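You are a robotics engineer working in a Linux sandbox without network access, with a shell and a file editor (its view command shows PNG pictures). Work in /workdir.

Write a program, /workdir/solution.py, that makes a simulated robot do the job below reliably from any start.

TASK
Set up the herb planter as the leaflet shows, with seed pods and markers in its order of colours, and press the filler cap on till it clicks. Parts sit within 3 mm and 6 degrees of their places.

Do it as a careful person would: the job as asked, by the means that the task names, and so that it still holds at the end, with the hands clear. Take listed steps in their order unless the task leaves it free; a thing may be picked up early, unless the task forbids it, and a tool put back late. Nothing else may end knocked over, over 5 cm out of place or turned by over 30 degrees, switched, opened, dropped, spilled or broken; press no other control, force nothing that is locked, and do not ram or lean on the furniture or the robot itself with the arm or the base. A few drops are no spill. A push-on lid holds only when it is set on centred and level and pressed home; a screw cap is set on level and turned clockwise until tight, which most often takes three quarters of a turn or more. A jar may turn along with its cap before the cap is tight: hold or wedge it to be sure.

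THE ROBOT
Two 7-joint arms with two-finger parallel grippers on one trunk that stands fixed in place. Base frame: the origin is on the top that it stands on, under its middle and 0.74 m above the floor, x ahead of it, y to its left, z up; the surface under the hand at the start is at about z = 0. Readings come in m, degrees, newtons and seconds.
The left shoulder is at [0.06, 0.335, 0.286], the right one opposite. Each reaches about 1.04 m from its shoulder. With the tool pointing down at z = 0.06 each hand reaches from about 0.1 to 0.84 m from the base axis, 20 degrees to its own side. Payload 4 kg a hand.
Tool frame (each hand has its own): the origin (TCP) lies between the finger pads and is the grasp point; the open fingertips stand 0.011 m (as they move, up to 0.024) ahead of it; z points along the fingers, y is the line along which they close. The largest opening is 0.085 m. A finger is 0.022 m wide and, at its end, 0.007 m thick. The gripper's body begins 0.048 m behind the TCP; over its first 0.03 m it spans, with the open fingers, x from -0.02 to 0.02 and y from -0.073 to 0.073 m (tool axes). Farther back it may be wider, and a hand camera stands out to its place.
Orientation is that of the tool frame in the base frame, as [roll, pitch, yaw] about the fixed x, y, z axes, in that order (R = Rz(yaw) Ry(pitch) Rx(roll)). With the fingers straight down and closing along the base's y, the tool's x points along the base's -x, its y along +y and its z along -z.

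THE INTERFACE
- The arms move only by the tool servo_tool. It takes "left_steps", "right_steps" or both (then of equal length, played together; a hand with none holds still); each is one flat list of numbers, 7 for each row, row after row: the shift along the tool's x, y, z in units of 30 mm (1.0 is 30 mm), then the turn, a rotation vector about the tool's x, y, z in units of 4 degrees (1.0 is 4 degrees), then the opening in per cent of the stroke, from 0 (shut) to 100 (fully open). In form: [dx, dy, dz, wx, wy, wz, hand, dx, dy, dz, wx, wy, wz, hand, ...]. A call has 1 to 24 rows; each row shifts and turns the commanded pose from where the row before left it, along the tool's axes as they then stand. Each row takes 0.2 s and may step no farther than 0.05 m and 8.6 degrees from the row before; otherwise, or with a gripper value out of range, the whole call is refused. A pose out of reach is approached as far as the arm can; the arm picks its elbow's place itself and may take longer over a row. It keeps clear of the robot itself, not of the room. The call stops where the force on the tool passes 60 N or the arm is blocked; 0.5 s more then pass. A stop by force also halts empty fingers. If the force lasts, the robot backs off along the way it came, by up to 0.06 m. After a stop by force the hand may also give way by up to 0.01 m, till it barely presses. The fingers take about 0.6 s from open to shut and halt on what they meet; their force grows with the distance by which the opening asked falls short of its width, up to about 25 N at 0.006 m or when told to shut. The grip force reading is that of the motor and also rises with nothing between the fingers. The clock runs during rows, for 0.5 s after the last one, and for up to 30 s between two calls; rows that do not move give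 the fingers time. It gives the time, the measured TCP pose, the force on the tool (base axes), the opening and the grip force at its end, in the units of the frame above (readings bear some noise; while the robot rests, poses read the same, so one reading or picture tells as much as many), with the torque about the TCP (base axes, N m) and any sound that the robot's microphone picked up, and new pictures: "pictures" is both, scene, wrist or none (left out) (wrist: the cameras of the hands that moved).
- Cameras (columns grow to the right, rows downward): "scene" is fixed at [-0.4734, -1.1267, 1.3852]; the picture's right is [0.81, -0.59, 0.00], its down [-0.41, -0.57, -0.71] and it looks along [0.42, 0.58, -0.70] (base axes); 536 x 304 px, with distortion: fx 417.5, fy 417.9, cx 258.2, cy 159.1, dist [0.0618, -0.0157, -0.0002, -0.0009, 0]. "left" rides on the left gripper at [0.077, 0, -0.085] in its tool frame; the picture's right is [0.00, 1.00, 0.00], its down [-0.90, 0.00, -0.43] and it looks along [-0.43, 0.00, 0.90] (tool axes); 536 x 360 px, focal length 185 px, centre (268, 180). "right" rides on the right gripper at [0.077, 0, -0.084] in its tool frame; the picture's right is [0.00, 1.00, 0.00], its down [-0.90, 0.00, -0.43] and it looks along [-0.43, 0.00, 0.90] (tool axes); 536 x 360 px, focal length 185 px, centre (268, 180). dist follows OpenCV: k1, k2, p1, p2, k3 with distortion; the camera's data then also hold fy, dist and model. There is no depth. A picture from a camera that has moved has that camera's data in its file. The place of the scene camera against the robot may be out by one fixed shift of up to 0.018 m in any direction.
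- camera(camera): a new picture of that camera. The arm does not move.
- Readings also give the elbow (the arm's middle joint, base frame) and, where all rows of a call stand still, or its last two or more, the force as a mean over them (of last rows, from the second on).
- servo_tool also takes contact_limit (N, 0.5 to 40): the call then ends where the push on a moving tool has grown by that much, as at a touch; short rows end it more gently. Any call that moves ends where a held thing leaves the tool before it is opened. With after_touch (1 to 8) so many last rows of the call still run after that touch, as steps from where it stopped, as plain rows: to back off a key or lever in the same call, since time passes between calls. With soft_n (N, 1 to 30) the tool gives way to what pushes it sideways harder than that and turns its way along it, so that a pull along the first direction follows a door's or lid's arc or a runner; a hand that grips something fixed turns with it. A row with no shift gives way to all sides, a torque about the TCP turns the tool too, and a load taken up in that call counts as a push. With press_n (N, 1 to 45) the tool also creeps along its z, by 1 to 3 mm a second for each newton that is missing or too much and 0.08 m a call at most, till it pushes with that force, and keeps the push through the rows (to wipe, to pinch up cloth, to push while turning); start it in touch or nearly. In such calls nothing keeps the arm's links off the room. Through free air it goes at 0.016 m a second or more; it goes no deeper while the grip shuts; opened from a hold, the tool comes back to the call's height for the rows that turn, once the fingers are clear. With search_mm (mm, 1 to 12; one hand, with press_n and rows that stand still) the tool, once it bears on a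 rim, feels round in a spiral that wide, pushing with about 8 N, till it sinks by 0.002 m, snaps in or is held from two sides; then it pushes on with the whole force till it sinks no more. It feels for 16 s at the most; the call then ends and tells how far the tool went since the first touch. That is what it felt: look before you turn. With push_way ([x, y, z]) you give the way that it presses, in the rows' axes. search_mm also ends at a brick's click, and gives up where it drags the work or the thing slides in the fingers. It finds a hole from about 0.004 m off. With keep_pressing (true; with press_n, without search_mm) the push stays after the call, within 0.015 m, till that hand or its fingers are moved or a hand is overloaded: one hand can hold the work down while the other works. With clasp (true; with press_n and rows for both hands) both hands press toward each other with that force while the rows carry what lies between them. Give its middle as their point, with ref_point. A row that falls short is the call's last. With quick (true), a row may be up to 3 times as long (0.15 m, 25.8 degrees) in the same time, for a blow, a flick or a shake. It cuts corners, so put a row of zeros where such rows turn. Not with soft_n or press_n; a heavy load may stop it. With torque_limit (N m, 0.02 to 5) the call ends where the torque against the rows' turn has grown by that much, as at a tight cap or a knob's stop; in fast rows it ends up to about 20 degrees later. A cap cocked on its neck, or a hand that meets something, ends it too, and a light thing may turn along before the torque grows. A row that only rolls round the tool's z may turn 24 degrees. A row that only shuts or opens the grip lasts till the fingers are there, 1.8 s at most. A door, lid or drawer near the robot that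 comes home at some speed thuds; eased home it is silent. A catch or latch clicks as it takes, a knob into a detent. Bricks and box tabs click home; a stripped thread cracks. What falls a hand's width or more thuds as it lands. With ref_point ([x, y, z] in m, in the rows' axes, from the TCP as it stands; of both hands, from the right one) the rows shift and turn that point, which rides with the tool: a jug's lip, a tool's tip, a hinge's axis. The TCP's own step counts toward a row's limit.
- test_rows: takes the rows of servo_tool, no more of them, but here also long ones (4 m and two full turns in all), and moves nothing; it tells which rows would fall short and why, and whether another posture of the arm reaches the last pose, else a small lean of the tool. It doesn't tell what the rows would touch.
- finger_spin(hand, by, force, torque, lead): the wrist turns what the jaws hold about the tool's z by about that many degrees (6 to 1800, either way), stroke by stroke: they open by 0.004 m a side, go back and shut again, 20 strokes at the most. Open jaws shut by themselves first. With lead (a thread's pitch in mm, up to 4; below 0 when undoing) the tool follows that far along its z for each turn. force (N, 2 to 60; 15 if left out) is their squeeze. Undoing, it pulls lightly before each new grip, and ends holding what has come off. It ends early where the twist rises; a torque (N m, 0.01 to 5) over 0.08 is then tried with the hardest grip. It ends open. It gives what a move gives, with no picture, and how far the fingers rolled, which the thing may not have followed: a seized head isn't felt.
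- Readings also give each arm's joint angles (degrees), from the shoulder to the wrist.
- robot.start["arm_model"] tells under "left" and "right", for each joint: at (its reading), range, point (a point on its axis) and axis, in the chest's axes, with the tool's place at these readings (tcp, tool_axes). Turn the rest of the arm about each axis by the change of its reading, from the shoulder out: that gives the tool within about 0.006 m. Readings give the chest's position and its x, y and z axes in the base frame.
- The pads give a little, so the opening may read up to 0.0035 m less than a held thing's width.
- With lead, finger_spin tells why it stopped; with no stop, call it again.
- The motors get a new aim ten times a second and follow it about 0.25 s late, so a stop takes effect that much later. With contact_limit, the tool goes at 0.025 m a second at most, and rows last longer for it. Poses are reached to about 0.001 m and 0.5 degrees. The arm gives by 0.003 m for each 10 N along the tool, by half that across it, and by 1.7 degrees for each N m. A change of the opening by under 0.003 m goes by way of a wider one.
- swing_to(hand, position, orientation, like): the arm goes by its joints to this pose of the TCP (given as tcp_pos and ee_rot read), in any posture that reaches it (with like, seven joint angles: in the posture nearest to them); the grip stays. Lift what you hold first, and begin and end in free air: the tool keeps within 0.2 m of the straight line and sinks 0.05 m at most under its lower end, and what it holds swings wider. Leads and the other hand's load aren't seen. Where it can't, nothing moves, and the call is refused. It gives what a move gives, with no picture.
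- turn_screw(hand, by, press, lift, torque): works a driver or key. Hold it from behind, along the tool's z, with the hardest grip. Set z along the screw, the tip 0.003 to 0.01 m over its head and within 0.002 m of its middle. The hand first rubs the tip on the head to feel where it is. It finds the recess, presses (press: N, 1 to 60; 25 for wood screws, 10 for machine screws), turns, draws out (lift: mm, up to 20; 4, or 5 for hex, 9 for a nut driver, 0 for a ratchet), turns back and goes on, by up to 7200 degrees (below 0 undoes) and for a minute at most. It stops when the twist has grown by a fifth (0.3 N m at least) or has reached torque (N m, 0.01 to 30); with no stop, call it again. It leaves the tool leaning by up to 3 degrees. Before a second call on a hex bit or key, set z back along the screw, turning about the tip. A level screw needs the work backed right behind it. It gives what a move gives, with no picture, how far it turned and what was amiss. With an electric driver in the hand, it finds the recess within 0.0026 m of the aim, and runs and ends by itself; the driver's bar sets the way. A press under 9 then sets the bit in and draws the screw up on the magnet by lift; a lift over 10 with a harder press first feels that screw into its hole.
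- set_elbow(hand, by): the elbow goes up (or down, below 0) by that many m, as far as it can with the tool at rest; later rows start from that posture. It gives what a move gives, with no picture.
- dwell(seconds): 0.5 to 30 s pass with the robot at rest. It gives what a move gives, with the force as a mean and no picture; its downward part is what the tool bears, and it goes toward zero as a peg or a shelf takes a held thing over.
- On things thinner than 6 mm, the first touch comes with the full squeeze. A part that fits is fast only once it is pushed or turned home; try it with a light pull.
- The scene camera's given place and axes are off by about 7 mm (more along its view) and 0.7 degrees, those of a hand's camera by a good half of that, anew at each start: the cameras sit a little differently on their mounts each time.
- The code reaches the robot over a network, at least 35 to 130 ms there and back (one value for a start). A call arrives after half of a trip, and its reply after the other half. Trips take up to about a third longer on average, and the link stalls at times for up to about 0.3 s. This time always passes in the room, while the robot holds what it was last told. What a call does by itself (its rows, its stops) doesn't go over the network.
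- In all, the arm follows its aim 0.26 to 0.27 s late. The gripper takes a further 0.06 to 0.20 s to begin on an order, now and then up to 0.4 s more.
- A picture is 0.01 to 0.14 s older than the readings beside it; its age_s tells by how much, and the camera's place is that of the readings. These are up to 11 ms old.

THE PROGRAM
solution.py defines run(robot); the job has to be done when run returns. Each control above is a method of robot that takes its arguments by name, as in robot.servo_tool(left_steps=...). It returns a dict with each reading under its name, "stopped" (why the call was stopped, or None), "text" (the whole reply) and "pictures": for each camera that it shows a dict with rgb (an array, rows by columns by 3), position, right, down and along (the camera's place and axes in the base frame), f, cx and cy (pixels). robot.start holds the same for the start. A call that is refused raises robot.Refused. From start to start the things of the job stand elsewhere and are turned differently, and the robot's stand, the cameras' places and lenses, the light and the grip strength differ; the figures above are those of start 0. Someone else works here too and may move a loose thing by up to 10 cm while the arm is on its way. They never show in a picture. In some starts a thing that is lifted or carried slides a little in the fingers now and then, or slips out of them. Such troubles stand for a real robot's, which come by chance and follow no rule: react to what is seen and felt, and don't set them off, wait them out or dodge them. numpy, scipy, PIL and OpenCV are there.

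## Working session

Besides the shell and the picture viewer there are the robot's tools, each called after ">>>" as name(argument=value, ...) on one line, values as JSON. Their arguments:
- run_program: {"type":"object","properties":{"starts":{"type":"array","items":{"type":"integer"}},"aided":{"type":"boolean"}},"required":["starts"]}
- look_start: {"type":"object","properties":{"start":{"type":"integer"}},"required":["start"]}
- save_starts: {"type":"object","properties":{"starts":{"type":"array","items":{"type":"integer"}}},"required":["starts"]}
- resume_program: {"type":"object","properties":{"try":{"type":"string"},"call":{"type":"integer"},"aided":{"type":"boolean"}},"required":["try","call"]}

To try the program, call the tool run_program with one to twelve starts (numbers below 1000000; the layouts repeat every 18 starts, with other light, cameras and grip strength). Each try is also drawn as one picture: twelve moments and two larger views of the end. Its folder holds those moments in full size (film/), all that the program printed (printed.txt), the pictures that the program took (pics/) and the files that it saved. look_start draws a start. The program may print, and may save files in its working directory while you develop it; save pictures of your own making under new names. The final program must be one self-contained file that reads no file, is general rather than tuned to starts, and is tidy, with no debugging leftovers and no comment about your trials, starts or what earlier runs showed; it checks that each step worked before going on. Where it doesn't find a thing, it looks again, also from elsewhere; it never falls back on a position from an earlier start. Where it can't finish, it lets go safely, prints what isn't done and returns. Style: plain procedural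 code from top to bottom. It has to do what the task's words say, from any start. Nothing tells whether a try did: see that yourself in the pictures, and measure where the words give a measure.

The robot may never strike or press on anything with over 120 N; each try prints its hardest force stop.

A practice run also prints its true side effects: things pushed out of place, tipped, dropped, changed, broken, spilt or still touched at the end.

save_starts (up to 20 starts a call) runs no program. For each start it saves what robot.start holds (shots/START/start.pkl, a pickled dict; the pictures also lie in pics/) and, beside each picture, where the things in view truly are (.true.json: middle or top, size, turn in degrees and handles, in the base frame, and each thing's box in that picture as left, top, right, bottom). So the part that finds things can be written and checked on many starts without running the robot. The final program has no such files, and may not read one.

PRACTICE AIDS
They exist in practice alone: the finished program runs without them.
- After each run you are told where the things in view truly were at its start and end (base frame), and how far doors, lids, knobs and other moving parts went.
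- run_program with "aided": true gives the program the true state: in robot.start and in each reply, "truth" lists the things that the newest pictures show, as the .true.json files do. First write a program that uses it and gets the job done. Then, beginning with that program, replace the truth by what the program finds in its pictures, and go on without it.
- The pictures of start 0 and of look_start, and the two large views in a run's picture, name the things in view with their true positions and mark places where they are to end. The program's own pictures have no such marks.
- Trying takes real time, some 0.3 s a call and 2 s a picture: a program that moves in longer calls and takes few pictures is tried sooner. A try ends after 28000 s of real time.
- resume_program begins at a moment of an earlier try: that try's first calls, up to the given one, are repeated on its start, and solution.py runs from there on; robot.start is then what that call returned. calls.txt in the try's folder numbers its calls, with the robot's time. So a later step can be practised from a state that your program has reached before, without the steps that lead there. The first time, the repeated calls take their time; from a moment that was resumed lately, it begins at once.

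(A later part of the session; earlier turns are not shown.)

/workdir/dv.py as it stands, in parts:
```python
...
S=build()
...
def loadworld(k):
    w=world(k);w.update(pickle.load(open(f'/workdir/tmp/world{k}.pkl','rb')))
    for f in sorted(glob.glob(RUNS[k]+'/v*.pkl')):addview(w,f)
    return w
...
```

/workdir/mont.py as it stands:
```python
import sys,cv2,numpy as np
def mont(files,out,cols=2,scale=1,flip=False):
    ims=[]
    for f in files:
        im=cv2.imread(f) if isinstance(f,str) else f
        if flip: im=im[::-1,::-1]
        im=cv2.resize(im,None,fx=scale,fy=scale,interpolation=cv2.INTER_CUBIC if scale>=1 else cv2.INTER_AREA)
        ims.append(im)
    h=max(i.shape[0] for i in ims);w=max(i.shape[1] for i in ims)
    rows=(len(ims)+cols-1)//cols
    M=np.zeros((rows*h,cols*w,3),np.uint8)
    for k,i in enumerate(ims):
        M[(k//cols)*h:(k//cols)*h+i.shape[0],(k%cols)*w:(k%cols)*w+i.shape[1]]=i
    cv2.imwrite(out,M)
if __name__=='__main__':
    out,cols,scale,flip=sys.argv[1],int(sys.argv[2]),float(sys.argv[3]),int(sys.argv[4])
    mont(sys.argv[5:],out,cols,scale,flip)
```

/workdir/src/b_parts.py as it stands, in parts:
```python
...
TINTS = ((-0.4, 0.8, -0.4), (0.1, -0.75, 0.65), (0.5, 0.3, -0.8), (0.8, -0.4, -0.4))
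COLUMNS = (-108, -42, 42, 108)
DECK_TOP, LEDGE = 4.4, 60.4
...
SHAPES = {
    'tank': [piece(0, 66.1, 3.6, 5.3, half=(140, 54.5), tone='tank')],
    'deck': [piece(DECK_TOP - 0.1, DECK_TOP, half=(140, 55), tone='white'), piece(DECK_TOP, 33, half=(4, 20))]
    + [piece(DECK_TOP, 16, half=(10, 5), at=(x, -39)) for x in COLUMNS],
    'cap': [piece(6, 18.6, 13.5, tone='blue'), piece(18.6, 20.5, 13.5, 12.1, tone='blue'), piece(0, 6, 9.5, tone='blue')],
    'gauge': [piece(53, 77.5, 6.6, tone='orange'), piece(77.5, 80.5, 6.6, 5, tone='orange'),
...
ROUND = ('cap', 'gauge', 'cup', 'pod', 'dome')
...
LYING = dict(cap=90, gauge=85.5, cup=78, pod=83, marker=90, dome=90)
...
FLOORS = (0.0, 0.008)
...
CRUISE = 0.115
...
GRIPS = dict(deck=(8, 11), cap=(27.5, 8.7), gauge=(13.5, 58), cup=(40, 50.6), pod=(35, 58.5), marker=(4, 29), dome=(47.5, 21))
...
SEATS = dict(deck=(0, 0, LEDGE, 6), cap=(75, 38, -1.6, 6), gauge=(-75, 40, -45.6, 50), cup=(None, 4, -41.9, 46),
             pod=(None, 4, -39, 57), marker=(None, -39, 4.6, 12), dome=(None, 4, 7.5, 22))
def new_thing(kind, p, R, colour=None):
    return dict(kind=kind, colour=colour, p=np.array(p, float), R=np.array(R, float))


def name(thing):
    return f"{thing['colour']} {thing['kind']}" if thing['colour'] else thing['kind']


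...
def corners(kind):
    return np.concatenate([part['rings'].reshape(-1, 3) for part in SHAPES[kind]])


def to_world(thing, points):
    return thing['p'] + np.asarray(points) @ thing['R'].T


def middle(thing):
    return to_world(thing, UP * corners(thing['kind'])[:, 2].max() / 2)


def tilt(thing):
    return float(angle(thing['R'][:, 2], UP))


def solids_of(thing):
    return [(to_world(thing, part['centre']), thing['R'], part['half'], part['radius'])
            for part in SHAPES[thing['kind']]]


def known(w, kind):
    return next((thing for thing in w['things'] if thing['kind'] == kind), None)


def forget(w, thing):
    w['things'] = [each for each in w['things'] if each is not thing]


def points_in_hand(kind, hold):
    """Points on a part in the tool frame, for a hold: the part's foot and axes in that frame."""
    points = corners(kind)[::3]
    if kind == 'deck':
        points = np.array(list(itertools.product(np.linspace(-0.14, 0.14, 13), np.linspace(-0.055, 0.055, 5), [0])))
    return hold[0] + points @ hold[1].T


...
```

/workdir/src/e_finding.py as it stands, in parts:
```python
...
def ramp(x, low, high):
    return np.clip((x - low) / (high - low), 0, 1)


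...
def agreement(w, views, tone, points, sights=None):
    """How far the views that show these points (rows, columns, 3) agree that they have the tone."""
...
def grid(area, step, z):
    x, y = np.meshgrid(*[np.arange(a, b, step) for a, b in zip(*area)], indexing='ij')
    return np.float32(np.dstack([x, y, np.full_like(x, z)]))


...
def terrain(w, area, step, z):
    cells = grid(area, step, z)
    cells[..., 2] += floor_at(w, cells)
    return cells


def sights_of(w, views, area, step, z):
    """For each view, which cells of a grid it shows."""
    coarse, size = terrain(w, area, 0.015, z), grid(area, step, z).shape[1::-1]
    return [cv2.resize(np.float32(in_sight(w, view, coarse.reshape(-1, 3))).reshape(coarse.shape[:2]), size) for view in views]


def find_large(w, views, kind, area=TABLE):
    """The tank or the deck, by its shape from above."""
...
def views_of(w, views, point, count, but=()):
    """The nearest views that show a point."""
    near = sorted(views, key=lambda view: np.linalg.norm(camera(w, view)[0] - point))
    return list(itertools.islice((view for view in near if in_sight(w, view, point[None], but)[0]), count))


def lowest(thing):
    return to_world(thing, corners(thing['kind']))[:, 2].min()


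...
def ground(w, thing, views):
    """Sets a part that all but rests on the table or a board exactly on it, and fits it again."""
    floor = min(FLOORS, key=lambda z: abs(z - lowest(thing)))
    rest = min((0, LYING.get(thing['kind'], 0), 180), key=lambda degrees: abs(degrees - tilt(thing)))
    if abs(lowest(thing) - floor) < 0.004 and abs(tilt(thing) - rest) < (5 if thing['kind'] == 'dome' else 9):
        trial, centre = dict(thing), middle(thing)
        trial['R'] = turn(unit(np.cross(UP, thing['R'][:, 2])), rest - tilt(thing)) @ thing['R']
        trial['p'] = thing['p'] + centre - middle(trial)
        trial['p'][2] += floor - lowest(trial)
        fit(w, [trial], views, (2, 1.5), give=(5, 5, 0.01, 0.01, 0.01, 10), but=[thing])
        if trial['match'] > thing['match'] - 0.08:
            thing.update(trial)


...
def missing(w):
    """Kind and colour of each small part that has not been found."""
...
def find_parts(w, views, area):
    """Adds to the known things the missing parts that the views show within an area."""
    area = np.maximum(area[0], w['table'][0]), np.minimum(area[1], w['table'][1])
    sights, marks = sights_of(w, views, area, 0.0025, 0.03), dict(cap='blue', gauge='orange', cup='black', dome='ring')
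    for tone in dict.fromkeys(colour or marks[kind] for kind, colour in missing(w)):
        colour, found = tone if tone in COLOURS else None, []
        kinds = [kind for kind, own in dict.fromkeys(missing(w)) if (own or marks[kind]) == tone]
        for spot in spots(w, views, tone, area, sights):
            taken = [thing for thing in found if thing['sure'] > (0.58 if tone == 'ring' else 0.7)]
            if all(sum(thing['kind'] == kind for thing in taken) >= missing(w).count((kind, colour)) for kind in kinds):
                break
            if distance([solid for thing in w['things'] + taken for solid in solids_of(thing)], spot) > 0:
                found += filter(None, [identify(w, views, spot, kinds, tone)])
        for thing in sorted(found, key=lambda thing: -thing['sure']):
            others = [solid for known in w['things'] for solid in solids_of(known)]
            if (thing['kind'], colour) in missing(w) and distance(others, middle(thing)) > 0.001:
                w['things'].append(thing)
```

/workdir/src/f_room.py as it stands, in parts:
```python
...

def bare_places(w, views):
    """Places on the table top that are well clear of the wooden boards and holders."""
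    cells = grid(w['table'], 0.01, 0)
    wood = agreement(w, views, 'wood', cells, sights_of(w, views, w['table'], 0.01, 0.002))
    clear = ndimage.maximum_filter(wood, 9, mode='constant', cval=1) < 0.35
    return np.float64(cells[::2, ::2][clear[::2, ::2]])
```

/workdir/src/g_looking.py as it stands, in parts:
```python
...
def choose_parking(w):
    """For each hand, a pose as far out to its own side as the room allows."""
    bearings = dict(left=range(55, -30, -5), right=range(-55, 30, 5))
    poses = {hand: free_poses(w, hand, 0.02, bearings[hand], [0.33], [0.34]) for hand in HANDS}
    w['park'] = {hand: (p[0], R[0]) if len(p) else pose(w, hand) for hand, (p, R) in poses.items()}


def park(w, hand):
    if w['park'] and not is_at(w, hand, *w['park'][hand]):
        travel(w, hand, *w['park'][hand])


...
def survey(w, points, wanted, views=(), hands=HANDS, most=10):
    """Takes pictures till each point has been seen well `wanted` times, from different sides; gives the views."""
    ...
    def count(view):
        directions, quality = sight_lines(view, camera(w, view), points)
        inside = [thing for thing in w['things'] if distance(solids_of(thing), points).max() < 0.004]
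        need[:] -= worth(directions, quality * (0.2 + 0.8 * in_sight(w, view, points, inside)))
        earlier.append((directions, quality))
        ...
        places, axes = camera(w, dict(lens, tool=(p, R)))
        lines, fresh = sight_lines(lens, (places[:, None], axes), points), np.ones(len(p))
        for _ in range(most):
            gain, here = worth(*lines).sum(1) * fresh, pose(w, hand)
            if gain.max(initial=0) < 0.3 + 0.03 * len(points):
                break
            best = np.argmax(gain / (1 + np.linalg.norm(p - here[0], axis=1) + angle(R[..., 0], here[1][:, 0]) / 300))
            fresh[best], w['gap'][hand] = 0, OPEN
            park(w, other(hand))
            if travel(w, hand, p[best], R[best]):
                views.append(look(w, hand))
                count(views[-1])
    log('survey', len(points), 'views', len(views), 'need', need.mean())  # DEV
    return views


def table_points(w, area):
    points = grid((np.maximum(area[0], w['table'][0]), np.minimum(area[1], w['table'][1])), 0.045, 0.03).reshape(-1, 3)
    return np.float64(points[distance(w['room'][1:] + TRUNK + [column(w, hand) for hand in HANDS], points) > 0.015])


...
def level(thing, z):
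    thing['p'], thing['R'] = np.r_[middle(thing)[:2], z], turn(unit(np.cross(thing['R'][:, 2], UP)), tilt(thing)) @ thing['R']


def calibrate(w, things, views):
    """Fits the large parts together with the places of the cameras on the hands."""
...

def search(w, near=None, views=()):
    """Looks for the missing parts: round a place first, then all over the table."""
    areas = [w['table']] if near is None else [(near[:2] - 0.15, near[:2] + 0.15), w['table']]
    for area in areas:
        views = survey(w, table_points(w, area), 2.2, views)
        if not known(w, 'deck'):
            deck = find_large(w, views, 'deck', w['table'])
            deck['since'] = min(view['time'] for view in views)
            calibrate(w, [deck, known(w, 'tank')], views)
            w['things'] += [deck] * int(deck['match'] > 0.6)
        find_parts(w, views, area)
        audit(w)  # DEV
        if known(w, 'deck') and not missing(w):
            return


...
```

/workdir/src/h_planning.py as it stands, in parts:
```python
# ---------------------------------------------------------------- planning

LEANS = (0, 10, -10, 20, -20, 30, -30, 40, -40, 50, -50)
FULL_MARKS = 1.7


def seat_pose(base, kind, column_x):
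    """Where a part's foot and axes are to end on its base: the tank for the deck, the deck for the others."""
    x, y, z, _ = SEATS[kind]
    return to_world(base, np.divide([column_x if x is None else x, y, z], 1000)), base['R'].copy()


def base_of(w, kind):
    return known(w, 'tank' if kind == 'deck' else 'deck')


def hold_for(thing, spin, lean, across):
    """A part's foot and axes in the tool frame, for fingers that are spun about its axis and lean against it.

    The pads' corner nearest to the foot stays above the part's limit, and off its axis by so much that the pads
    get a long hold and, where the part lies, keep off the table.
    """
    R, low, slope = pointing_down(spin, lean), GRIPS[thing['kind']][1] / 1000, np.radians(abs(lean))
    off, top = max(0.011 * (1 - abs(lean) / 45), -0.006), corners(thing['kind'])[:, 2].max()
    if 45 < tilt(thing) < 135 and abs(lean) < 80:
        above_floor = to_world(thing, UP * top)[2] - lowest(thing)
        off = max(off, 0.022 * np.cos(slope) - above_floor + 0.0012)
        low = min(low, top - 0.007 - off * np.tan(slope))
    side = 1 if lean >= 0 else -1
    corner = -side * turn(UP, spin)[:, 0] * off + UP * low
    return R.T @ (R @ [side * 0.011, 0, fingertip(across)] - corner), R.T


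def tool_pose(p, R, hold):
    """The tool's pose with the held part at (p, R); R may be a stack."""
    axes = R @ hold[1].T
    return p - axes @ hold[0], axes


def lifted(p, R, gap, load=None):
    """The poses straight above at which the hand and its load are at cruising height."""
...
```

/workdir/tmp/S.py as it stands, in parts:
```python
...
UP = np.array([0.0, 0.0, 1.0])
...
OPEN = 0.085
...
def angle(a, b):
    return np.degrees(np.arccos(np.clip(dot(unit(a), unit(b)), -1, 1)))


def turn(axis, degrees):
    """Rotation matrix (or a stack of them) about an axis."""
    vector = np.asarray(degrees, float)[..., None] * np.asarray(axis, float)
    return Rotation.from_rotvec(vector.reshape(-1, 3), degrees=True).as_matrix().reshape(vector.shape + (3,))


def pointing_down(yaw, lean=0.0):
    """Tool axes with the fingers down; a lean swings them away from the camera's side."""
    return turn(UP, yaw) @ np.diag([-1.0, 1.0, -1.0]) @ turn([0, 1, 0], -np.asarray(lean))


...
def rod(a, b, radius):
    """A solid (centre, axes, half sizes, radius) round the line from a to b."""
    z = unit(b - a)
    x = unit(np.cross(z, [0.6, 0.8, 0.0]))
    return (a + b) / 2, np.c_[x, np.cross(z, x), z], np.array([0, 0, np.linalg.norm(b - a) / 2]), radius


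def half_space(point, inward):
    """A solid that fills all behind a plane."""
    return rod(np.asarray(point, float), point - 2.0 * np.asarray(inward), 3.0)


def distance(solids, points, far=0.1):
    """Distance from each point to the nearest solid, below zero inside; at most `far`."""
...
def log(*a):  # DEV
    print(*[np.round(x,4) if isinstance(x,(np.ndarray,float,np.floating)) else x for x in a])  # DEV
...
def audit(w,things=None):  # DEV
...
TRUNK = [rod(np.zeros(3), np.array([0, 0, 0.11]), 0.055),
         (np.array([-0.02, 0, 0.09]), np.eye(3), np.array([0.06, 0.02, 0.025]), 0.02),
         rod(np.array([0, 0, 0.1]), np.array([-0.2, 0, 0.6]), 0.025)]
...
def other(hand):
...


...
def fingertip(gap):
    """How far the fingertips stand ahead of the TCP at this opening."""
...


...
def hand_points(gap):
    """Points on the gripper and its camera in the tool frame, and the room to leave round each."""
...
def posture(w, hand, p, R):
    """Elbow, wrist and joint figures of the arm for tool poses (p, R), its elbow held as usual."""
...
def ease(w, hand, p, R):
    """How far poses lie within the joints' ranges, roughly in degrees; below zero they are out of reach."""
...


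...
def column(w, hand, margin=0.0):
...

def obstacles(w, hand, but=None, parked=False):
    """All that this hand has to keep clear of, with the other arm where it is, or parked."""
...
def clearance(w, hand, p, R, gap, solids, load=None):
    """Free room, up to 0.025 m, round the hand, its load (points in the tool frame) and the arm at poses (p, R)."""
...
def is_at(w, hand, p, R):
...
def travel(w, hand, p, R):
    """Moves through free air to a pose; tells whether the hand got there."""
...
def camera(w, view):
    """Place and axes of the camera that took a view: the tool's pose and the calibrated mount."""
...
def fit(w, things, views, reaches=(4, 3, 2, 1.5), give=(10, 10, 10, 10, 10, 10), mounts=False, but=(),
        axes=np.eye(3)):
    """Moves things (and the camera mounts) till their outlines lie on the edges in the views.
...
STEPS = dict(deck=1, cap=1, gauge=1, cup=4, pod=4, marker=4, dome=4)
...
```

View /workdir/tmp/a.png

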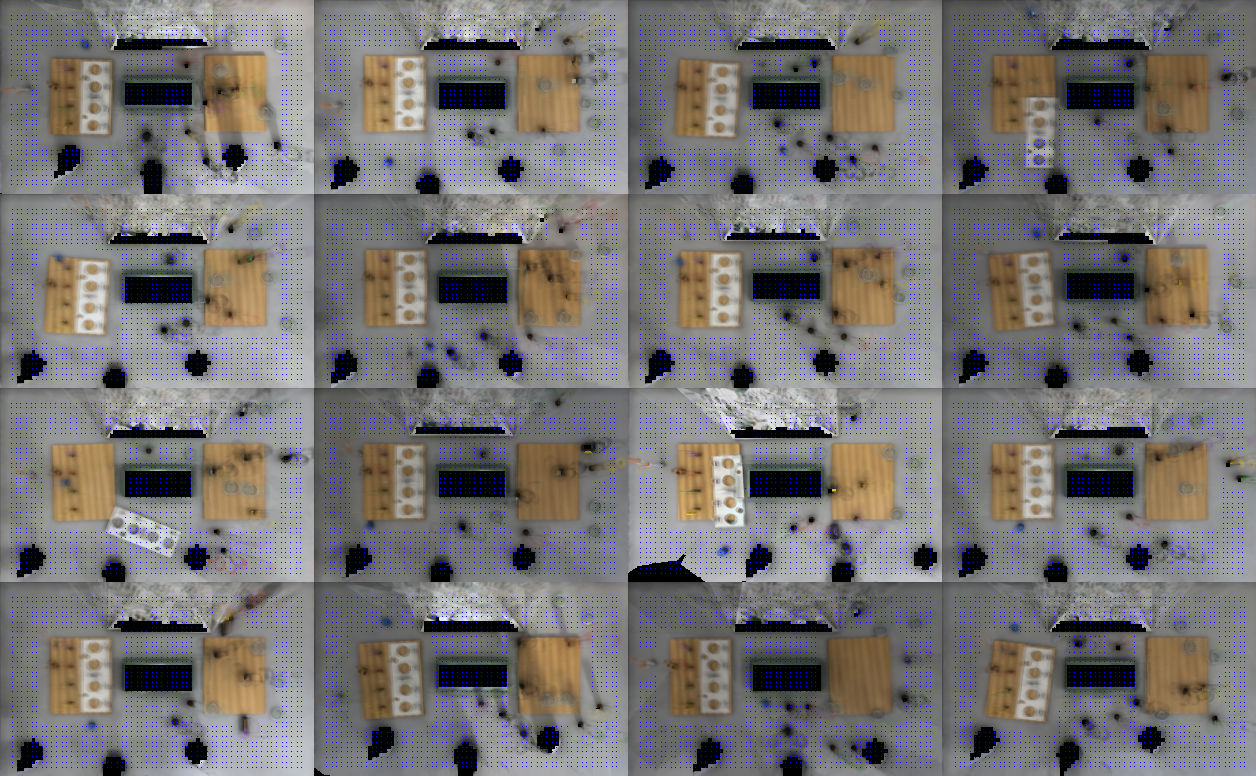

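```bash
cd /workdir && python - <<'E'
def sub(f,a,b,n=1):
    s=open(f).read();assert s.count(a)>=1,(f,a);open(f,'w').write(s.replace(a,b) if n==0 else s.replace(a,b,n))
f='src/f_room.py'
s=open(f).read();s=s[:s.index('def bare_places')]+'''def flat_places(w, views):
    """Places on the table or on a board that are well clear of edges and of the holders of markers and gauge."""
    cells, sights = grid(w['table'], 0.01, 0), sights_of(w, views, w['table'], 0.01, 0.004)
    wood, seen = agreement(w, views, 'wood', cells, sights) > 0.4, np.sum(sights, 0) > 0.5
    flat = ndimage.minimum_filter(wood & seen, 9) | ndimage.minimum_filter(~wood & seen, 9, mode='constant')
    cells[wood, 2] = FLOORS[1]
    holders = [rod(thing['p'] - 0.02 * UP, thing['p'] + 0.02 * UP, 0.03) for thing in w['things']
               if thing['kind'] in ('marker', 'gauge')]
    return np.float64(cells[::2, ::2][(flat & (distance(holders, cells) > 0.05))[::2, ::2]])
''';open(f,'w').write(s)

f='src/g_looking.py'
sub(f,'''    if w['park'] and not is_at(w, hand, *w['park'][hand]):
        travel(w, hand, *w['park'][hand])
''','''    """Takes a hand out of the other's way; tells whether it got there."""
    return not w['park'] or is_at(w, hand, *w['park'][hand]) or travel(w, hand, *w['park'][hand])
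''')
sub(f,'''            park(w, other(hand))
            if travel(w, hand, p[best], R[best]):''','''            if park(w, other(hand)) and travel(w, hand, p[best], R[best]):''')
sub(f,'''    points = grid((np.maximum(area[0], w['table'][0]), np.minimum(area[1], w['table'][1])), 0.045, 0.03).reshape(-1, 3)
''','''    area = np.maximum(area[0], w['table'][0]), np.minimum(area[1], w['table'][1])
    points = terrain(w, area, 0.045, 0.03).reshape(-1, 3)
''')
s=open(f).read();s=s[:s.index('def search(')]+'''def points_on(thing):
    return to_world(thing, SHAPES[thing['kind']][0]['rings'][1, ::8] * [0.8, 0.8, 1])


def find_deck(w, views):
    deck = find_large(w, views, 'deck', w['table'])
    fit(w, [deck], views, give=(3, 3, 3, 2, 2, 2))
    deck['since'] = min(view['time'] for view in views)
    w['things'] += [deck] * int(deck['match'] > 0.55)


def take_stock(w):
    """Looks over the whole table, calibrates both hand cameras on tank and deck, and finds the parts."""
    tank = known(w, 'tank')
    survey(w, table_points(w, w['table']), 2.2, w['views'])
    for hand in HANDS:
        survey(w, points_on(tank), 3, [view for view in w['views'] if view['hand'] == hand], [hand], 4)
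    calibrate(w, [tank], w['views'])
    find_deck(w, w['views'])
    calibrate(w, w['things'], w['views'])
    find_parts(w, w['views'], w['table'])
    w['flat'] = flat_places(w, w['views'])
    audit(w)  # DEV


def search(w, near=None, views=()):
    """Looks for the missing parts: round a place first, then all over the table."""
    reach = 0.15 if known(w, 'deck') else 0.26
    for area in [w['table']] if near is None else [(near[:2] - reach, near[:2] + reach), w['table']]:
        if known(w, 'deck') and not missing(w):
            return
        views = survey(w, table_points(w, area), 2.2, views)
        if views and not known(w, 'deck'):
            find_deck(w, views)
        if views:
            find_parts(w, views, area)
        audit(w)  # DEV


def refit(w, thing, views, give=(3, 3, 1, 1, 1, 3)):
    """A copy of a thing, fitted to these views; None if they don't show it near its place."""
    trial = dict(thing)
    fit(w, [trial], views, (5, 3, 2, 1.5), give=give, but=[thing])
    thing['seen'] = trial['seen']
    log('   refit', name(thing), len(views), 'match %.2f %d' % (trial['match'], trial['seen']), np.round((middle(trial) - middle(thing)) * 1000, 1), 'tilt %.0f' % tilt(trial)) if trial['match'] < 0.6 or len(views) > 1 or 'seat' in thing else 0  # DEV
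    near = np.linalg.norm(middle(trial) - middle(thing)) < 0.008
    return trial if near and trial['match'] > (0.35 if thing['kind'] == 'dome' else 0.45) else None


def look_again(w, things):
    """Takes a closer look at parts that seem to have moved, and searches for those that have."""
    now = w['read']['t']
    views = survey(w, np.concatenate([points_on(thing) for thing in things]), 2, most=3)
    gone = []
    for thing in things:
        found = refit(w, thing, views_of(w, views, middle(thing), 4, [thing]), (4, 4, 3, 5, 5, 5))
        if found and found['match'] > 0.5:
            thing.update(found, since=now)
            ground(w, thing, views)
        else:
            gone.append(thing)
            log('GONE', name(thing), thing['p'])  # DEV
    for thing in gone:
        forget(w, thing)
    if gone:
        search(w, gone[0]['p'], views)


def check_parts(w, view, target):
    """Fits the target anew in a view; gives the parts near it, itself included, that aren't where they were."""
    doubtful = []
    for thing in w['things']:
        if thing['kind'] == 'tank' or 'seat' in thing or np.linalg.norm(thing['p'] - target['p']) > 0.2:
            continue
        found = refit(w, thing, [view])
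        clear = thing['seen'] > 25 and np.linalg.norm(camera(w, view)[0] - thing['p']) < 0.32
        if not found and (clear or thing is target):
            doubtful.append(thing)
            log('DOUBT', name(thing), thing['p'])  # DEV
        elif thing is target:
            if np.linalg.norm(middle(found) - middle(thing)) > 0.003:
                thing['since'] = view['time']
            recent = [each for each in w['views'] if each['time'] >= thing['since']]
            views = views_of(w, recent, middle(thing), 4, [thing]) or [view]
            thing.update(p=found['p'], R=found['R'])
            fit(w, [thing], views, (2, 1.5), give=(3, 3, 2, 2, 2, 3))
            ground(w, thing, views)
    return doubtful
''';open(f,'w').write(s)
f='src/e_finding.py'
sub(f,"if abs(lowest(thing) - floor) < 0.004 and abs(tilt(thing) - rest) < (5 if thing['kind'] == 'dome' else 9):",
      "if abs(lowest(thing) - floor) < 0.004 and abs(tilt(thing) - rest) < dict(deck=0, dome=5).get(thing['kind'], 9):")

open('src/h_planning.py','w').write('''# ---------------------------------------------------------------- planning

# Angles between the fingers and a part's axis: 0 takes it from its top, 90 from the side, 180 from its foot.
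LEANS = (0, 10, 20, 30, 40, 45, 50, 60, 70, 80, 90, 120, 135, 150)
FULL_MARKS = 1.7


def seat_pose(base, kind, column_x):
    """Where a part's foot and axes are to end on its base: the tank for the deck, the deck for the others."""
    x, y, z, _ = SEATS[kind]
    return to_world(base, np.divide([column_x if x is None else x, y, z], 1000)), base['R'].copy()


def base_of(w, kind):
    return known(w, 'tank' if kind == 'deck' else 'deck')


def seated(w, kind):
    return [thing for thing in w['things'] if thing['kind'] == kind and 'seat' in thing]


def open_seats(w, thing):
    """The seats that are free for a part: column, foot and axes."""
    kind = thing['kind']
    columns = [COLUMNS[w['order'].index(thing['colour'])]] if thing['colour'] else COLUMNS[:STEPS[kind]]
    taken = [each['seat'] for each in seated(w, kind)]
    return [(x, *seat_pose(base_of(w, kind), kind, x)) for x in columns if x not in taken]


def laid(thing, place, R):
    """A copy of a part that rests at a place with these axes."""
    trial = dict(thing, p=np.zeros(3), R=R)
    trial['p'] = place - np.r_[middle(trial)[:2], lowest(trial)]
    return trial


def hold_for(kind, spin, lean, across, lying):
    """A part's foot and axes in the tool frame, for fingers that are spun about its axis and lean against it.

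    The pads' deepest corner stays short of the part's limit, and off its axis by so much that the pads get a long
    hold and, where the part lies before or after, keep off the table.
    """
    low, top, inverted = GRIPS[kind][1] / 1000, corners(kind)[:, 2].max(), abs(lean) > 90
    side, slope = 1 if lean >= 0 else -1, 180 - abs(lean) if inverted else abs(lean)
    off = max(0.011 * (1 - slope / 45), -0.006)
    if lying:
        part = laid(new_thing(kind, np.zeros(3), np.eye(3)), np.zeros(3), turn([1, 0, 0], LYING[kind]))
        off = max(off, 0.022 * np.cos(np.radians(slope)) - to_world(part, UP * top)[2] + 0.0012)
        low = min(low, top - 0.007 - max(off, 0) * np.tan(np.radians(min(slope, 80))))
    R = pointing_down(spin, side * slope)
    corner = -side * turn(UP, spin)[:, 0] * off + UP * (0.004 if inverted else low)
    foot = R.T @ (R @ [side * 0.011, 0, fingertip(across)] - corner)
    return (foot + R[2] * top, R.T @ turn([1, 0, 0], 180)) if inverted else (foot, R.T)


def tool_pose(p, R, hold):
    """The tool's pose with the held part at (p, R); R may be a stack."""
    axes = R @ hold[1].T
    return p - axes @ hold[0], axes


def lifted(p, R, gap, load=None):
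    """The poses straight above at which the hand and its load are at cruising height."""
    points = hand_points(gap)[0] if load is None else np.vstack([hand_points(gap)[0], load])
    return p + UP * np.maximum(CRUISE + 0.014 - p[..., 2] - (R[..., 2, :] @ points.T).min(-1), 0.02)[..., None]


def slant_cost(degrees):
    return abs(degrees) / 140 + 0.7 * ramp(abs(degrees), 40, 65)


def rate(w, hand, p, R, gaps, solids, load):
    """How good tool poses are to go straight down to and up from; minus infinity where they won't do."""
    top, slant = lifted(p, R, gaps[0], load), angle(R[..., 2], -UP)
    slack = np.minimum(ease(w, hand, p, R), ease(w, hand, top, R))
    room = np.where((slack > 0) & (slant < 70), 0.008, 0)
    for at, gap, carried in ((p, gaps[1], None), (p, gaps[0], None), (p + UP * 0.012, gaps[1], None),
                             (p + UP * 0.036, gaps[1], None), (top, gaps[1], load)):
        some = room > 0.0004
        if some.any():
            room[some] = np.minimum(room[some], clearance(w, hand, at[some], R[some], gap, solids, carried))
    score = np.where(room > 0.0004, np.sqrt(ramp(room, 0, 0.008)) + 0.7 * ramp(slack, 0, 20), -np.inf)
    for failed_hand, failed_p, failed_R in w['failed']:
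        alike = (np.linalg.norm(p - failed_p, axis=1) < 0.02) & (angle(R[..., 0], failed_R[:, 0]) < 25)
        score -= 1.0 * alike * (failed_hand == hand)
    return score - slant_cost(slant) - 2 * abs(R[:, 2, 1])


def best_setting(w, hand, thing, hold, across, p, R):
    """The best way to set a held part down at (p, R), or so that it looks the same: its score and the part's axes."""
    spins = np.arange(0, 360, 15 if thing['kind'] in ROUND else 180 if thing['kind'] == 'marker' else 360)
    axes = R @ turn(UP, spins)
    score = rate(w, hand, *tool_pose(p, axes, hold), (across, across + 0.008), obstacles(w, hand, thing, True),
                 points_in_hand(thing['kind'], hold)) - 0.5 * (spins > 0) * (thing['kind'] == 'marker')
    return score.max(), axes[score.argmax()]


def grasps(w, thing, hand, lean, lying):
    """Yields the ways in which a hand can pick a part up at this lean: the best spin for each opening."""
    kind = thing['kind']
    across = GRIPS[kind][0] / 1000 if abs(lean) <= 90 else 2 * corners(kind)[:, 0].max() - 0.0005
    sides = dict(deck=[(90, across, 0), (270, across, 0)],
                 marker=[(0, across, 0), (180, across, 0), (90, 0.0315, 0.4), (270, 0.0315, 0.4)]).get(kind, [(0, across, 0)])
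    axes = thing['R'] @ turn(UP, np.arange(0, 360, 15 if kind in ROUND else 360))
    solids = obstacles(w, hand, thing, True) + [half_space(UP * max(0, lowest(thing) - 0.0005), UP)]
    for spin, across, cost in sides:
        hold = hold_for(kind, spin, lean, across, lying)
        p, R = tool_pose(thing['p'], axes, hold)
        for spare, narrow in ((0.026, 0), (0.012, 0.3)):
            gap = min(across + spare, OPEN)
            score = rate(w, hand, p, R, (across, gap), solids, points_in_hand(kind, hold)) - cost - narrow
            if score.max() > -np.inf:
                yield dict(score=score.max(), hand=hand, thing=thing, hold=hold, across=across, gap=gap,
                           spin=thing['R'].T @ axes[score.argmax()], lean=lean)
            if score.max() > 1.3 - cost - slant_cost(tilt(thing) - abs(lean)):
                break


def plan_move(w, tasks):
    """The best grasp for one of the tasks, each a part and its goals (column, foot, axes); 'total' is its score."""
    options, best = [], dict(total=-np.inf)
    for lean, (thing, goals) in itertools.product(LEANS, tasks):
        tilts = np.array([tilt(thing), angle(goals[0][2][:, 2], UP)])
        if abs(tilts - lean).max() < 68:
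            options += [(slant_cost(tilts - lean), hand, signed, thing, goals, (abs(tilts - 90) < 45).any())
                        for hand in HANDS for signed in dict.fromkeys((lean, -lean))]
    options.sort(key=lambda option: option[0].sum() + 0.05 * is_at(w, option[1], *w['park'][option[1]]))
    for costs, hand, lean, thing, goals, lying in options:
        if best['total'] > 2 * FULL_MARKS - 0.25 - costs.sum():
            break
        for grasp in grasps(w, thing, hand, lean, lying and thing['kind'] in LYING):
            for goal in goals:
                if grasp['score'] + FULL_MARKS - costs[1] > best['total'] + 0.15:
                    total = grasp['score'] + best_setting(w, hand, thing, grasp['hold'], grasp['across'], *goal[1:])[0]
                    if total > best['total']:
                        best = dict(grasp, total=total, goal=goal)
    return best


def free_places(w, thing):
    """A few flat places with room round them at a handy distance from a shoulder, and that shoulder's bearing."""
    others = [solid for each in w['things'] if each is not thing for solid in solids_of(each)]
    columns = [column(w, hand) for hand in HANDS]
    room = distance(others + w['room'][1:] + TRUNK + columns, w['flat'] + 0.02 * UP, 0.3)
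    room -= np.linalg.norm(corners(thing['kind']) - middle(dict(thing, p=np.zeros(3), R=np.eye(3))), axis=1).max()
    places = []
    for hand in HANDS:
        out = (w['flat'] - w['arm'][hand]['shoulder'])[:, :2]
        score = np.where(room > 0.015, np.minimum(room, 0.1) - 0.4 * abs(np.linalg.norm(out, axis=1) - 0.42), -np.inf)
        for _ in range(3):
            if score.max(initial=-np.inf) > -np.inf:
                best = score.argmax()
                places.append((score[best], w['flat'][best], np.degrees(np.arctan2(*out[best, ::-1]))))
                score[np.linalg.norm(w['flat'] - w['flat'][best], axis=1) < 0.1] = -np.inf
    return [place[1:] for place in sorted(places, key=lambda place: -place[0])]


def stopovers(w, thing, lying):
    """Copies of a part that stand or lie at free places. Markers and gauge don't stand without their holders."""
    kind = thing['kind']
    if kind == 'deck' if lying else kind in ('marker', 'gauge'):
        return []
    yaws = (-90, -45, -135, 0, 180) if lying else (0,) if kind in ROUND else (0, 90, 180, 270)
    return [laid(thing, place, turn(UP, bearing + yaw) @ turn([1, 0, 0], LYING[kind] if lying else 0))
            for place, bearing in free_places(w, thing) for yaw in yaws]


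def plan_step(w, things):
    """The next move for one of these parts: to its seat, or to a stopover from which the seat is easier to reach."""
    best = plan_move(w, [(thing, open_seats(w, thing)) for thing in things])
    worth = best['total']
    for lying, thing in itertools.product((False, True), things):
        for stop in stopovers(w, thing, lying) if worth < (1.1 if lying else 1.6) else []:
            first = plan_move(w, [(thing, [(None, stop['p'], stop['R'])])])
            value = first['total'] - 0.3 - 0.4 * lying - 0.3 * thing.get('moves', 0)
            if value > worth:
                onward = [open_seats(w, thing)]
                if lying and thing['kind'] not in ('marker', 'gauge'):
                    onward.append([(None, np.r_[middle(stop)[:2], lowest(stop)], np.eye(3))])
                value = min(value, plan_move(w, [(stop, goals) for goals in onward])['total'] - 0.1)
            if value > worth:
                best, worth = first, value
            if worth > 1.6:
                break
    return best if 'goal' in best else None
''')
sub('src/b_parts.py',"COLUMNS = (-108","# The leaflet's steps in their order: the kind of part and how many of it.\nSTEPS = dict(deck=1, cap=1, gauge=1, cup=4, pod=4, marker=4, dome=4)\nCOLUMNS = (-108")
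E
cat > t7.py <<'E'
from dv import *
S.log=lambda *a:None
for k in map(int,sys.argv[1:]):
    w=loadworld(k);w['flat']=S.flat_places(w,w['views']);S.choose_parking(w);S.level(w['things'][0],0);out=[];t0=time.time();w['order']=list(S.COLOURS)
    for kind in S.STEPS:
        for it in range(14):
            things=[t for t in w['things'] if t['kind']==kind and 'seat' not in t]
            if not things:break
            t1=time.time();pl=S.plan_step(w,things)
            if pl is None:t=things[0];goal=S.open_seats(w,t)[0];out.append('%s:NONE(%s)'%(S.name(t),np.round(t['p'],2)))
            else:t=pl['thing'];goal=pl['goal'];out.append('%s:%s%d/%.1f'%(kind[:3],pl['hand'][0],pl['lean'],pl['total'])+('' if goal[0] is not None else '>%s,%d(%ds)'%(np.round(goal[1],2),S.angle(goal[2][:,2],S.UP),time.time()-t1)))
            t['p'],t['R']=goal[1:];t['moves']=t.get('moves',0)+1
            if goal[0] is not None:t['seat']=goal[0]
    print(k,round(time.time()-t0),' '.join(out),flush=True)
E
export OMP_NUM_THREADS=1; (timeout 560 python t7.py 9 10 0 1 2 3 4 5 > tmp/o1.txt 2>&1 &) ; sleep 3; timeout 550 python t7.py 12 6 7 8 11 13 14 15 ; cat tmp/o1.txt
```

```text
12 175 dec:l0/3.0 cap:r10/2.7 gau:l0/3.3 cup:r10/2.9 cup:r10/2.9 cup:l10/2.9 pod:r-10/2.8 pod:l-10/2.8 pod:r90/2.3>[0.17 0.1  0.01],83(101s) pod:l-40/1.5 pod:r-90/1.5>[ 0.08 -0.75  0.01],83(45s) pod:r-50/1.6 mar:l0/3.4 mar:r0/3.1 mar:l0/3.1 mar:l10/3.2 dom:r0/3.3 dom:r10/3.1 dom:r10/3.0 dom:r20/2.7
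6 21 dec:l0/3.0 cap:l10/2.7 gau:l0/3.3 cup:l0/3.0 cup:r10/2.9 cup:r10/2.9 cup:r20/2.7 pod:r0/2.8 pod:r10/2.8 pod:l10/2.8 pod:r40/2.3 mar:r0/3.4 mar:r0/3.2 mar:l0/3.4 mar:l10/3.2 dom:r0/3.3 dom:r0/3.1 dom:r10/3.1 dom:r10/3.0
7 26 dec:l0/3.0 cap:l-10/2.7 gau:l0/3.3 cup:l0/3.0 cup:r10/2.9 cup:r10/2.8 cup:r20/2.7 pod:l0/2.9 pod:r10/2.8 pod:r20/2.5 pod:l30/2.5 mar:r0/3.4 mar:l0/3.4 mar:r0/3.1 mar:l10/3.2 dom:r0/3.3 dom:r10/3.1 dom:r10/3.0 dom:r20/2.9
8 23 dec:l0/3.1 cap:r10/2.7 gau:l0/3.2 cup:r0/3.0 cup:r10/2.9 cup:r10/2.9 cup:r-10/2.8 pod:r0/2.9 pod:r10/2.8 pod:r40/2.3 pod:r40/2.3 mar:r0/3.4 mar:r0/3.2 mar:l0/3.4 mar:l10/3.3 dom:r0/3.0 dom:r10/3.1 dom:r10/3.0 dom:r10/2.9
11 19 dec:l0/3.0 cap:r10/2.7 gau:l0/3.3 cup:l0/3.0 cup:r10/2.9 cup:r10/2.9 cup:r40/2.4 pod:r0/2.9 pod:r0/2.8 pod:r10/2.8 pod:l20/2.6 mar:l0/3.4 mar:r0/3.1 mar:l0/3.1 mar:l10/3.2 dom:r0/3.3 dom:r0/3.0 dom:r10/3.1 dom:r10/3.0
13 26 dec:r0/3.1 cap:l0/2.8 gau:l10/3.1 cup:l0/3.0 cup:l0/3.0 cup:r10/2.9 cup:l30/2.4 pod:l0/2.9 pod:r10/2.8 pod:r20/2.6 pod:r40/2.3 mar:l0/3.2 mar:l20/2.7 mar:r20/2.5 mar:l40/2.1 dom:r0/3.3 dom:r10/3.1 dom:l10/3.0 dom:r30/2.8
14 17 dec:l10/2.9 cap:r0/2.7 gau:l0/3.3 cup:r0/3.0 cup:l0/2.9 cup:r10/2.9 cup:r20/2.7 pod:l0/2.9 pod:l0/2.9 pod:r10/2.8 pod:r40/2.1 mar:l0/3.4 mar:l0/3.1 mar:l0/3.0 mar:l30/2.8 dom:l0/3.3 dom:r0/3.3 dom:r0/3.1 dom:l30/2.6
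15 20 dec:r10/3.0 cap:l0/2.8 gau:l0/3.3 cup:l0/3.0 cup:l0/3.0 cup:l10/2.9 cup:r20/2.7 pod:l0/2.9 pod:r10/2.8 pod:r10/2.8 pod:r10/2.7 mar:l0/3.2 mar:r0/3.0 mar:l0/3.0 mar:l40/2.4 dom:r0/3.2 dom:r10/3.1 dom:r10/3.0 dom:r45/1.7
9 79 dec:r10/3.0 cap:l135/1.3>[ 0.47 -0.36  0.02],89(54s) cap:r50/1.1 gau:l0/3.3 cup:l0/3.0 cup:r10/2.9 cup:r20/2.7 cup:r50/2.0 pod:r0/2.9 pod:r10/2.8 pod:r10/2.8 pod:r40/2.2 mar:l0/3.4 mar:r0/3.2 mar:r0/3.2 mar:l0/3.2 dom:l0/3.3 dom:r10/3.1 dom:r10/3.0 dom:r20/2.9
10 30 deck:NONE([0.33 0.45 0.01]) cap:l40/2.2 gau:l0/3.3 cup:l0/3.0 cup:l10/2.9 cup:r10/2.9 cup:r60/1.6>[ 0.6  -0.29  0.  ],0(8s) cup:r-10/2.8 pod:l0/2.9 pod:r0/2.9 pod:l0/2.9 pod:r-20/2.5 mar:l0/3.3 mar:l0/3.4 mar:l0/3.0 mar:l0/3.1 dom:l0/3.3 dom:r0/3.1 dom:l-10/3.0 dom:r-10/3.0
0 27 dec:r0/3.1 cap:l0/2.8 gau:l0/3.2 cup:r10/2.9 cup:l10/2.9 cup:r30/2.6 cup:r40/2.4 pod:l0/2.9 pod:l0/2.9 pod:l0/2.9 pod:r10/2.7 mar:l0/3.2 mar:l0/3.0 mar:l30/2.4 mar:l40/2.1 dom:r0/3.2 dom:r0/3.1 dom:l-10/3.0 dom:r20/2.9
1 23 dec:l0/3.0 cap:r20/2.5 gau:l10/3.2 cup:l0/3.0 cup:r10/2.9 cup:r10/2.9 cup:r10/2.8 pod:l0/2.9 pod:r10/2.8 pod:r10/2.8 pod:r20/2.6 mar:l0/3.4 mar:r0/3.1 mar:l0/3.1 mar:l10/3.2 dom:r0/3.1 dom:r10/3.2 dom:r10/3.0 dom:r20/2.8
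2 25 dec:l10/3.0 cap:l-10/2.5 gau:l0/3.3 cup:l0/3.0 cup:r10/2.9 cup:r40/2.4 cup:r40/2.4 pod:r0/2.8 pod:r10/2.8 pod:l10/2.8 pod:r20/2.6 mar:r0/3.2 mar:l0/3.4 mar:r0/3.4 mar:l10/3.1 dom:r0/3.2 dom:r10/3.0 dom:r10/3.0 dom:r10/3.0
3 23 dec:r10/3.0 cap:l20/2.5 gau:l0/3.3 cup:r0/3.0 cup:r10/2.9 cup:r10/2.9 cup:r20/2.7 pod:l0/2.9 pod:r10/2.8 pod:r10/2.8 pod:r30/2.4 mar:l0/3.4 mar:r0/3.1 mar:l0/3.1 mar:l10/3.2 dom:r0/3.3 dom:r10/3.1 dom:r20/2.9 dom:l20/2.8
4 26 dec:r10/3.0 cap:l-10/2.7 gau:l10/3.2 cup:l0/3.0 cup:r10/2.9 cup:l10/2.9 cup:r20/2.7 pod:r0/2.9 pod:r0/2.8 pod:r10/2.8 pod:r10/2.6 mar:l0/3.4 mar:r0/3.2 mar:l10/3.1 mar:l30/2.5 dom:r0/3.3 dom:r10/3.1 dom:r10/3.0 dom:r10/3.0
5 18 dec:l0/3.0 cap:l10/2.7 gau:r0/3.2 cup:l0/3.0 cup:l0/3.0 cup:r10/2.9 cup:r10/2.8 pod:r0/2.9 pod:r10/2.8 pod:r10/2.8 pod:r40/2.3 mar:l0/3.4 mar:r0/3.1 mar:l0/3.1 mar:l10/3.2 dom:r0/3.3 dom:r0/3.1 dom:r20/3.0 dom:r20/2.8
```

```bash
cd /workdir && cat > t12.py <<'E'
from dv import *
S.log=lambda *a:None
w=loadworld(10);w['flat']=S.flat_places(w,w['views']);S.choose_parking(w);S.level(w['things'][0],0);w['order']=list(S.COLOURS)
d=S.known(w,'deck');print(d['p'],d['R'],w['park'])
for h in S.HANDS:
  for lean in(0,10,-10,20,-20,30,-30,40,-40):
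    for spin in(90,270):
        hold=S.hold_for('deck',spin,lean,0.008,False);p,R=S.tool_pose(d['p'],d['R'][None],hold);g=S.posture(w,h,p,R)
        q,Q=S.tool_pose(*S.open_seats(w,d)[0][1:],hold);g2=S.posture(w,h,q,Q);top=S.lifted(p,R,0.008,S.points_in_hand('deck',hold))
        print(h,lean,spin,'ease %.0f %.0f roll %.0f bend %.0f span %.2f'%(S.ease(w,h,p,R)[0],S.ease(w,h,top,R)[0],g['roll'][0],g['bend'][0],g['span'][0]),'room',S.clearance(w,h,p,R,0.02,S.obstacles(w,h,d,True)),'| set ease %.0f roll %.0f'%(S.ease(w,h,q,Q),g2['roll']),S.best_setting(w,h,d,hold,0.008,*S.open_seats(w,d)[0][1:])[0])
print(S.free_places(w,d))
E
OMP_NUM_THREADS=1 python t12.py
```

```text
[0.3297 0.4515 0.0088] [[-0.9982  0.0602 -0.0022]
 [-0.0602 -0.9982 -0.0057]
 [-0.0026 -0.0055  1.    ]] {'left': (array([0.2495, 0.6001, 0.34  ]), array([[ 0.5736,  0.8192,  0.    ],
       [ 0.8192, -0.5736,  0.    ],
       [ 0.    ,  0.    , -1.    ]])), 'right': (array([ 0.2495, -0.6005,  0.34  ]), array([[ 0.5736, -0.8192,  0.    ],
       [-0.8192, -0.5736,  0.    ],
       [ 0.    ,  0.    , -1.    ]]))}
left 0 90 ease 7 28 roll 196 bend 27 span 0.30 room [0.0198] | set ease 5 roll 341 -inf
left 0 270 ease -9 15 roll 16 bend 27 span 0.30 room [0.0198] | set ease 18 roll 161 1.4367358660432745
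left 10 90 ease 19 34 roll 188 bend 39 span 0.32 room [0.0199] | set ease 4 roll 332 -inf
left 10 270 ease -3 22 roll 34 bend 17 span 0.29 room [0.0198] | set ease 31 roll 166 1.4425124821760607
left -10 90 ease -3 22 roll 214 bend 17 span 0.29 room [0.0198] | set ease 0 roll 346 -inf
left -10 270 ease -17 3 roll 8 bend 39 span 0.32 room [0.0199] | set ease 4 roll 152 0.897803571717659
left 20 90 ease 29 40 roll 183 bend 50 span 0.35 room [0.0199] | set ease -7 roll 294 -inf
left 20 270 ease -10 18 roll 80 bend 10 span 0.28 room [0.0161] | set ease 43 roll 168 1.3710839107474893
left -20 90 ease -10 18 roll 260 bend 10 span 0.28 room [0.0198] | set ease -2 roll 348 -inf
left -20 270 ease -22 -6 roll 3 bend 50 span 0.35 room [0.0199] | set ease -7 roll 114 -inf
left 30 90 ease 38 32 roll 180 bend 60 span 0.38 room [0.0143] | set ease -45 roll 226 -inf
left 30 270 ease -6 18 roll 134 bend 14 span 0.28 room [-0.0042] | set ease 33 roll 169 1.2996553393189179
left -30 90 ease -6 18 roll 314 bend 14 span 0.28 room [0.0198] | set ease -3 roll 349 -inf
left -30 270 ease -25 -12 roll 0 bend 60 span 0.38 room [0.0198] | set ease -45 roll 46 -inf
left 40 90 ease 38 24 roll 178 bend 70 span 0.42 room [-0.0008] | set ease -52 roll 217 -inf
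left 40 270 ease 2 18 roll 155 bend 22 span 0.29 room [-0.0259] | set ease 22 roll 170 0.9989941402383372
left -40 90 ease 2 18 roll 335 bend 22 span 0.29 room [0.0144] | set ease -4 roll 350 -inf
left -40 270 ease -12 -16 roll 358 bend 70 span 0.42 room [0.0198] | set ease -52 roll 37 -inf
right 0 90 ease -33 -38 roll 202 bend 94 span 0.83 room [0.0198] | set ease 21 roll 299 1.3756670180551258
right 0 270 ease -33 -38 roll 22 bend 94 span 0.83 room [0.0198] | set ease 21 roll 119 1.3756670180551258
right 10 90 ease -48 -53 roll 202 bend 103 span 0.88 room [-0.0082] | set ease 28 roll 289 1.4425124821760593
right 10 270 ease -17 -23 roll 24 bend 85 span 0.78 room [0.0198] | set ease 13 roll 125 1.02485362632497
right -10 90 ease -17 -23 roll 204 bend 85 span 0.78 room [0.0198] | set ease 13 roll 305 1.02485362632497
right -10 270 ease -48 -53 roll 22 bend 103 span 0.88 room [-0.0082] | set ease 28 roll 109 1.4425124821760593
right 20 90 ease -63 -68 roll 201 bend 112 span 0.93 room [-0.0441] | set ease 34 roll 276 1.371083910747488
right 20 270 ease -2 -8 roll 28 bend 65 span 0.73 room [0.0161] | set ease 4 roll 128 0.6735557589348042
right -20 90 ease -2 -8 roll 208 bend 65 span 0.73 room [0.0198] | set ease 4 roll 308 0.6735557589348042
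right -20 270 ease -63 -68 roll 21 bend 112 span 0.93 room [-0.0441] | set ease 34 roll 96 1.371083910747488
right 30 90 ease -77 -81 roll 202 bend 120 span 0.98 room [-0.0676] | set ease 32 roll 261 -inf
right 30 270 ease 12 7 roll 41 bend 41 span 0.68 room [-0.0042] | set ease -5 roll 125 -inf
right -30 90 ease 12 7 roll 221 bend 41 span 0.68 room [0.0198] | set ease -5 roll 305 -inf
right -30 270 ease -77 -81 roll 22 bend 120 span 0.98 room [-0.0676] | set ease 32 roll 81 -inf
right 40 90 ease -91 -93 roll 203 bend 127 span 1.02 room [-0.0389] | set ease 34 roll 246 -inf
right 40 270 ease 6 16 roll 67 bend 26 span 0.64 room [-0.0259] | set ease -13 roll 123 -inf
right -40 90 ease 6 16 roll 247 bend 26 span 0.64 room [0.0144] | set ease -13 roll 303 -inf
right -40 270 ease -91 -93 roll 23 bend 127 span 1.02 room [-0.0389] | set ease 34 roll 66 -inf
[]
```

```bash
cd /workdir && sed -n '/YAW 270/,$p' runs/013_start10/printed.txt | cut -c1-150 | head -30
```

```text
YAW 270
   . l 58.8 n 7 p [0.366 0.264 0.185] err [ 1.2  0.6 -0. ] 0.3 sw -46 roll 211 q7 -7.7 F [-0.2, -0.3, 0.1] w 0.0851   
   . l 60.8 n 7 p [0.366 0.227 0.17 ] err [0.4 0.2 0.1] 0.2 sw -63 roll 261 q7 -45.9 F [0.9, 0.9, 0.3] w 0.0851   
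elbow left -63 -24
YAW 320
   . l 64.9 n 7 p [0.365 0.227 0.17 ] err [-1.1 -0.2  0.2] 0.2 sw -34 roll 305 q7 -111.5 F [-0.5, 0.7, -0.6] w 0.0851   
   . l 65.7 n 1 p [0.366 0.227 0.17 ] err [ 0.3 -0.1 -0.4] 0.2 sw -35 roll 311 q7 -115.8 F [0.6, -0.3, -0.5] w 0.0851   
YAW 340
   . l 66.9 n 3 p [0.366 0.228 0.17 ] err [ 0.2  0.5 -0.1] 0.5 sw -41 roll 330 q7 -130.4 F [-0.1, -0.3, 0.2] w 0.0851   
YAW 355
   . l 68.2 n 3 p [0.366 0.227 0.17 ] err [-0.3 -0.3  0.1] 0.3 sw -47 roll 346 q7 -142.3 F [-0.4, -0.1, 0.2] w 0.0851   
YAW 370
   . l 70.8 n 10 p [0.366 0.226 0.169] err [ 0.1 -0.3 -0.8] 0.2 sw -31 roll 297 q7 -106.0 F [-0.1, 0.6, 0.0] w 0.0851   
   . l 73.2 n 9 p [0.366 0.227 0.17 ] err [0.3 0.5 0.4] 0.2 sw -21 roll 252 q7 -71.4 F [0.1, -0.8, -0.3] w 0.0851   
   . l 75.8 n 10 p [0.365 0.226 0.17 ] err [-0.8 -0.5  0.1] 0.2 sw -14 roll 203 q7 -30.5 F [-0.6, 0.4, 0.4] w 0.0851   
   . l 78.2 n 9 p [0.367 0.227 0.17 ] err [0.9 0.3 0.2] 0.3 sw -10 roll 157 q7 9.8 F [-0.1, 0.4, -0.1] w 0.0851   
elbow left -10 -21
   . l 82.5 n 10 p [0.366 0.227 0.17 ] err [-0.2  0.1  0.1] 0.3 sw -14 roll 107 q7 64.8 F [0.8, 0.3, 1.3] w 0.0851   
   . l 84.9 n 9 p [0.366 0.227 0.17 ] err [ 0.3 -0.  -0. ] 0.4 sw -10 roll 61 q7 105.0 F [-0.5, 0.5, 0.2] w 0.0851   
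elbow left -10 -19
   . l 89.1 n 10 p [0.366 0.227 0.171] err [-0.1  0.3  0.6] 0.3 sw -13 roll 13 q7 158.1 F [0.0, 0.3, 0.2] w 0.0851   
   . l 90.1 n 2 p [0.366 0.227 0.17 ] err [0.1 0.  0.2] 0.0 sw -12 roll 1 q7 168.2 F [0.4, 0.6, -0.2] w 0.0851   
                                                                                                                                                      
```

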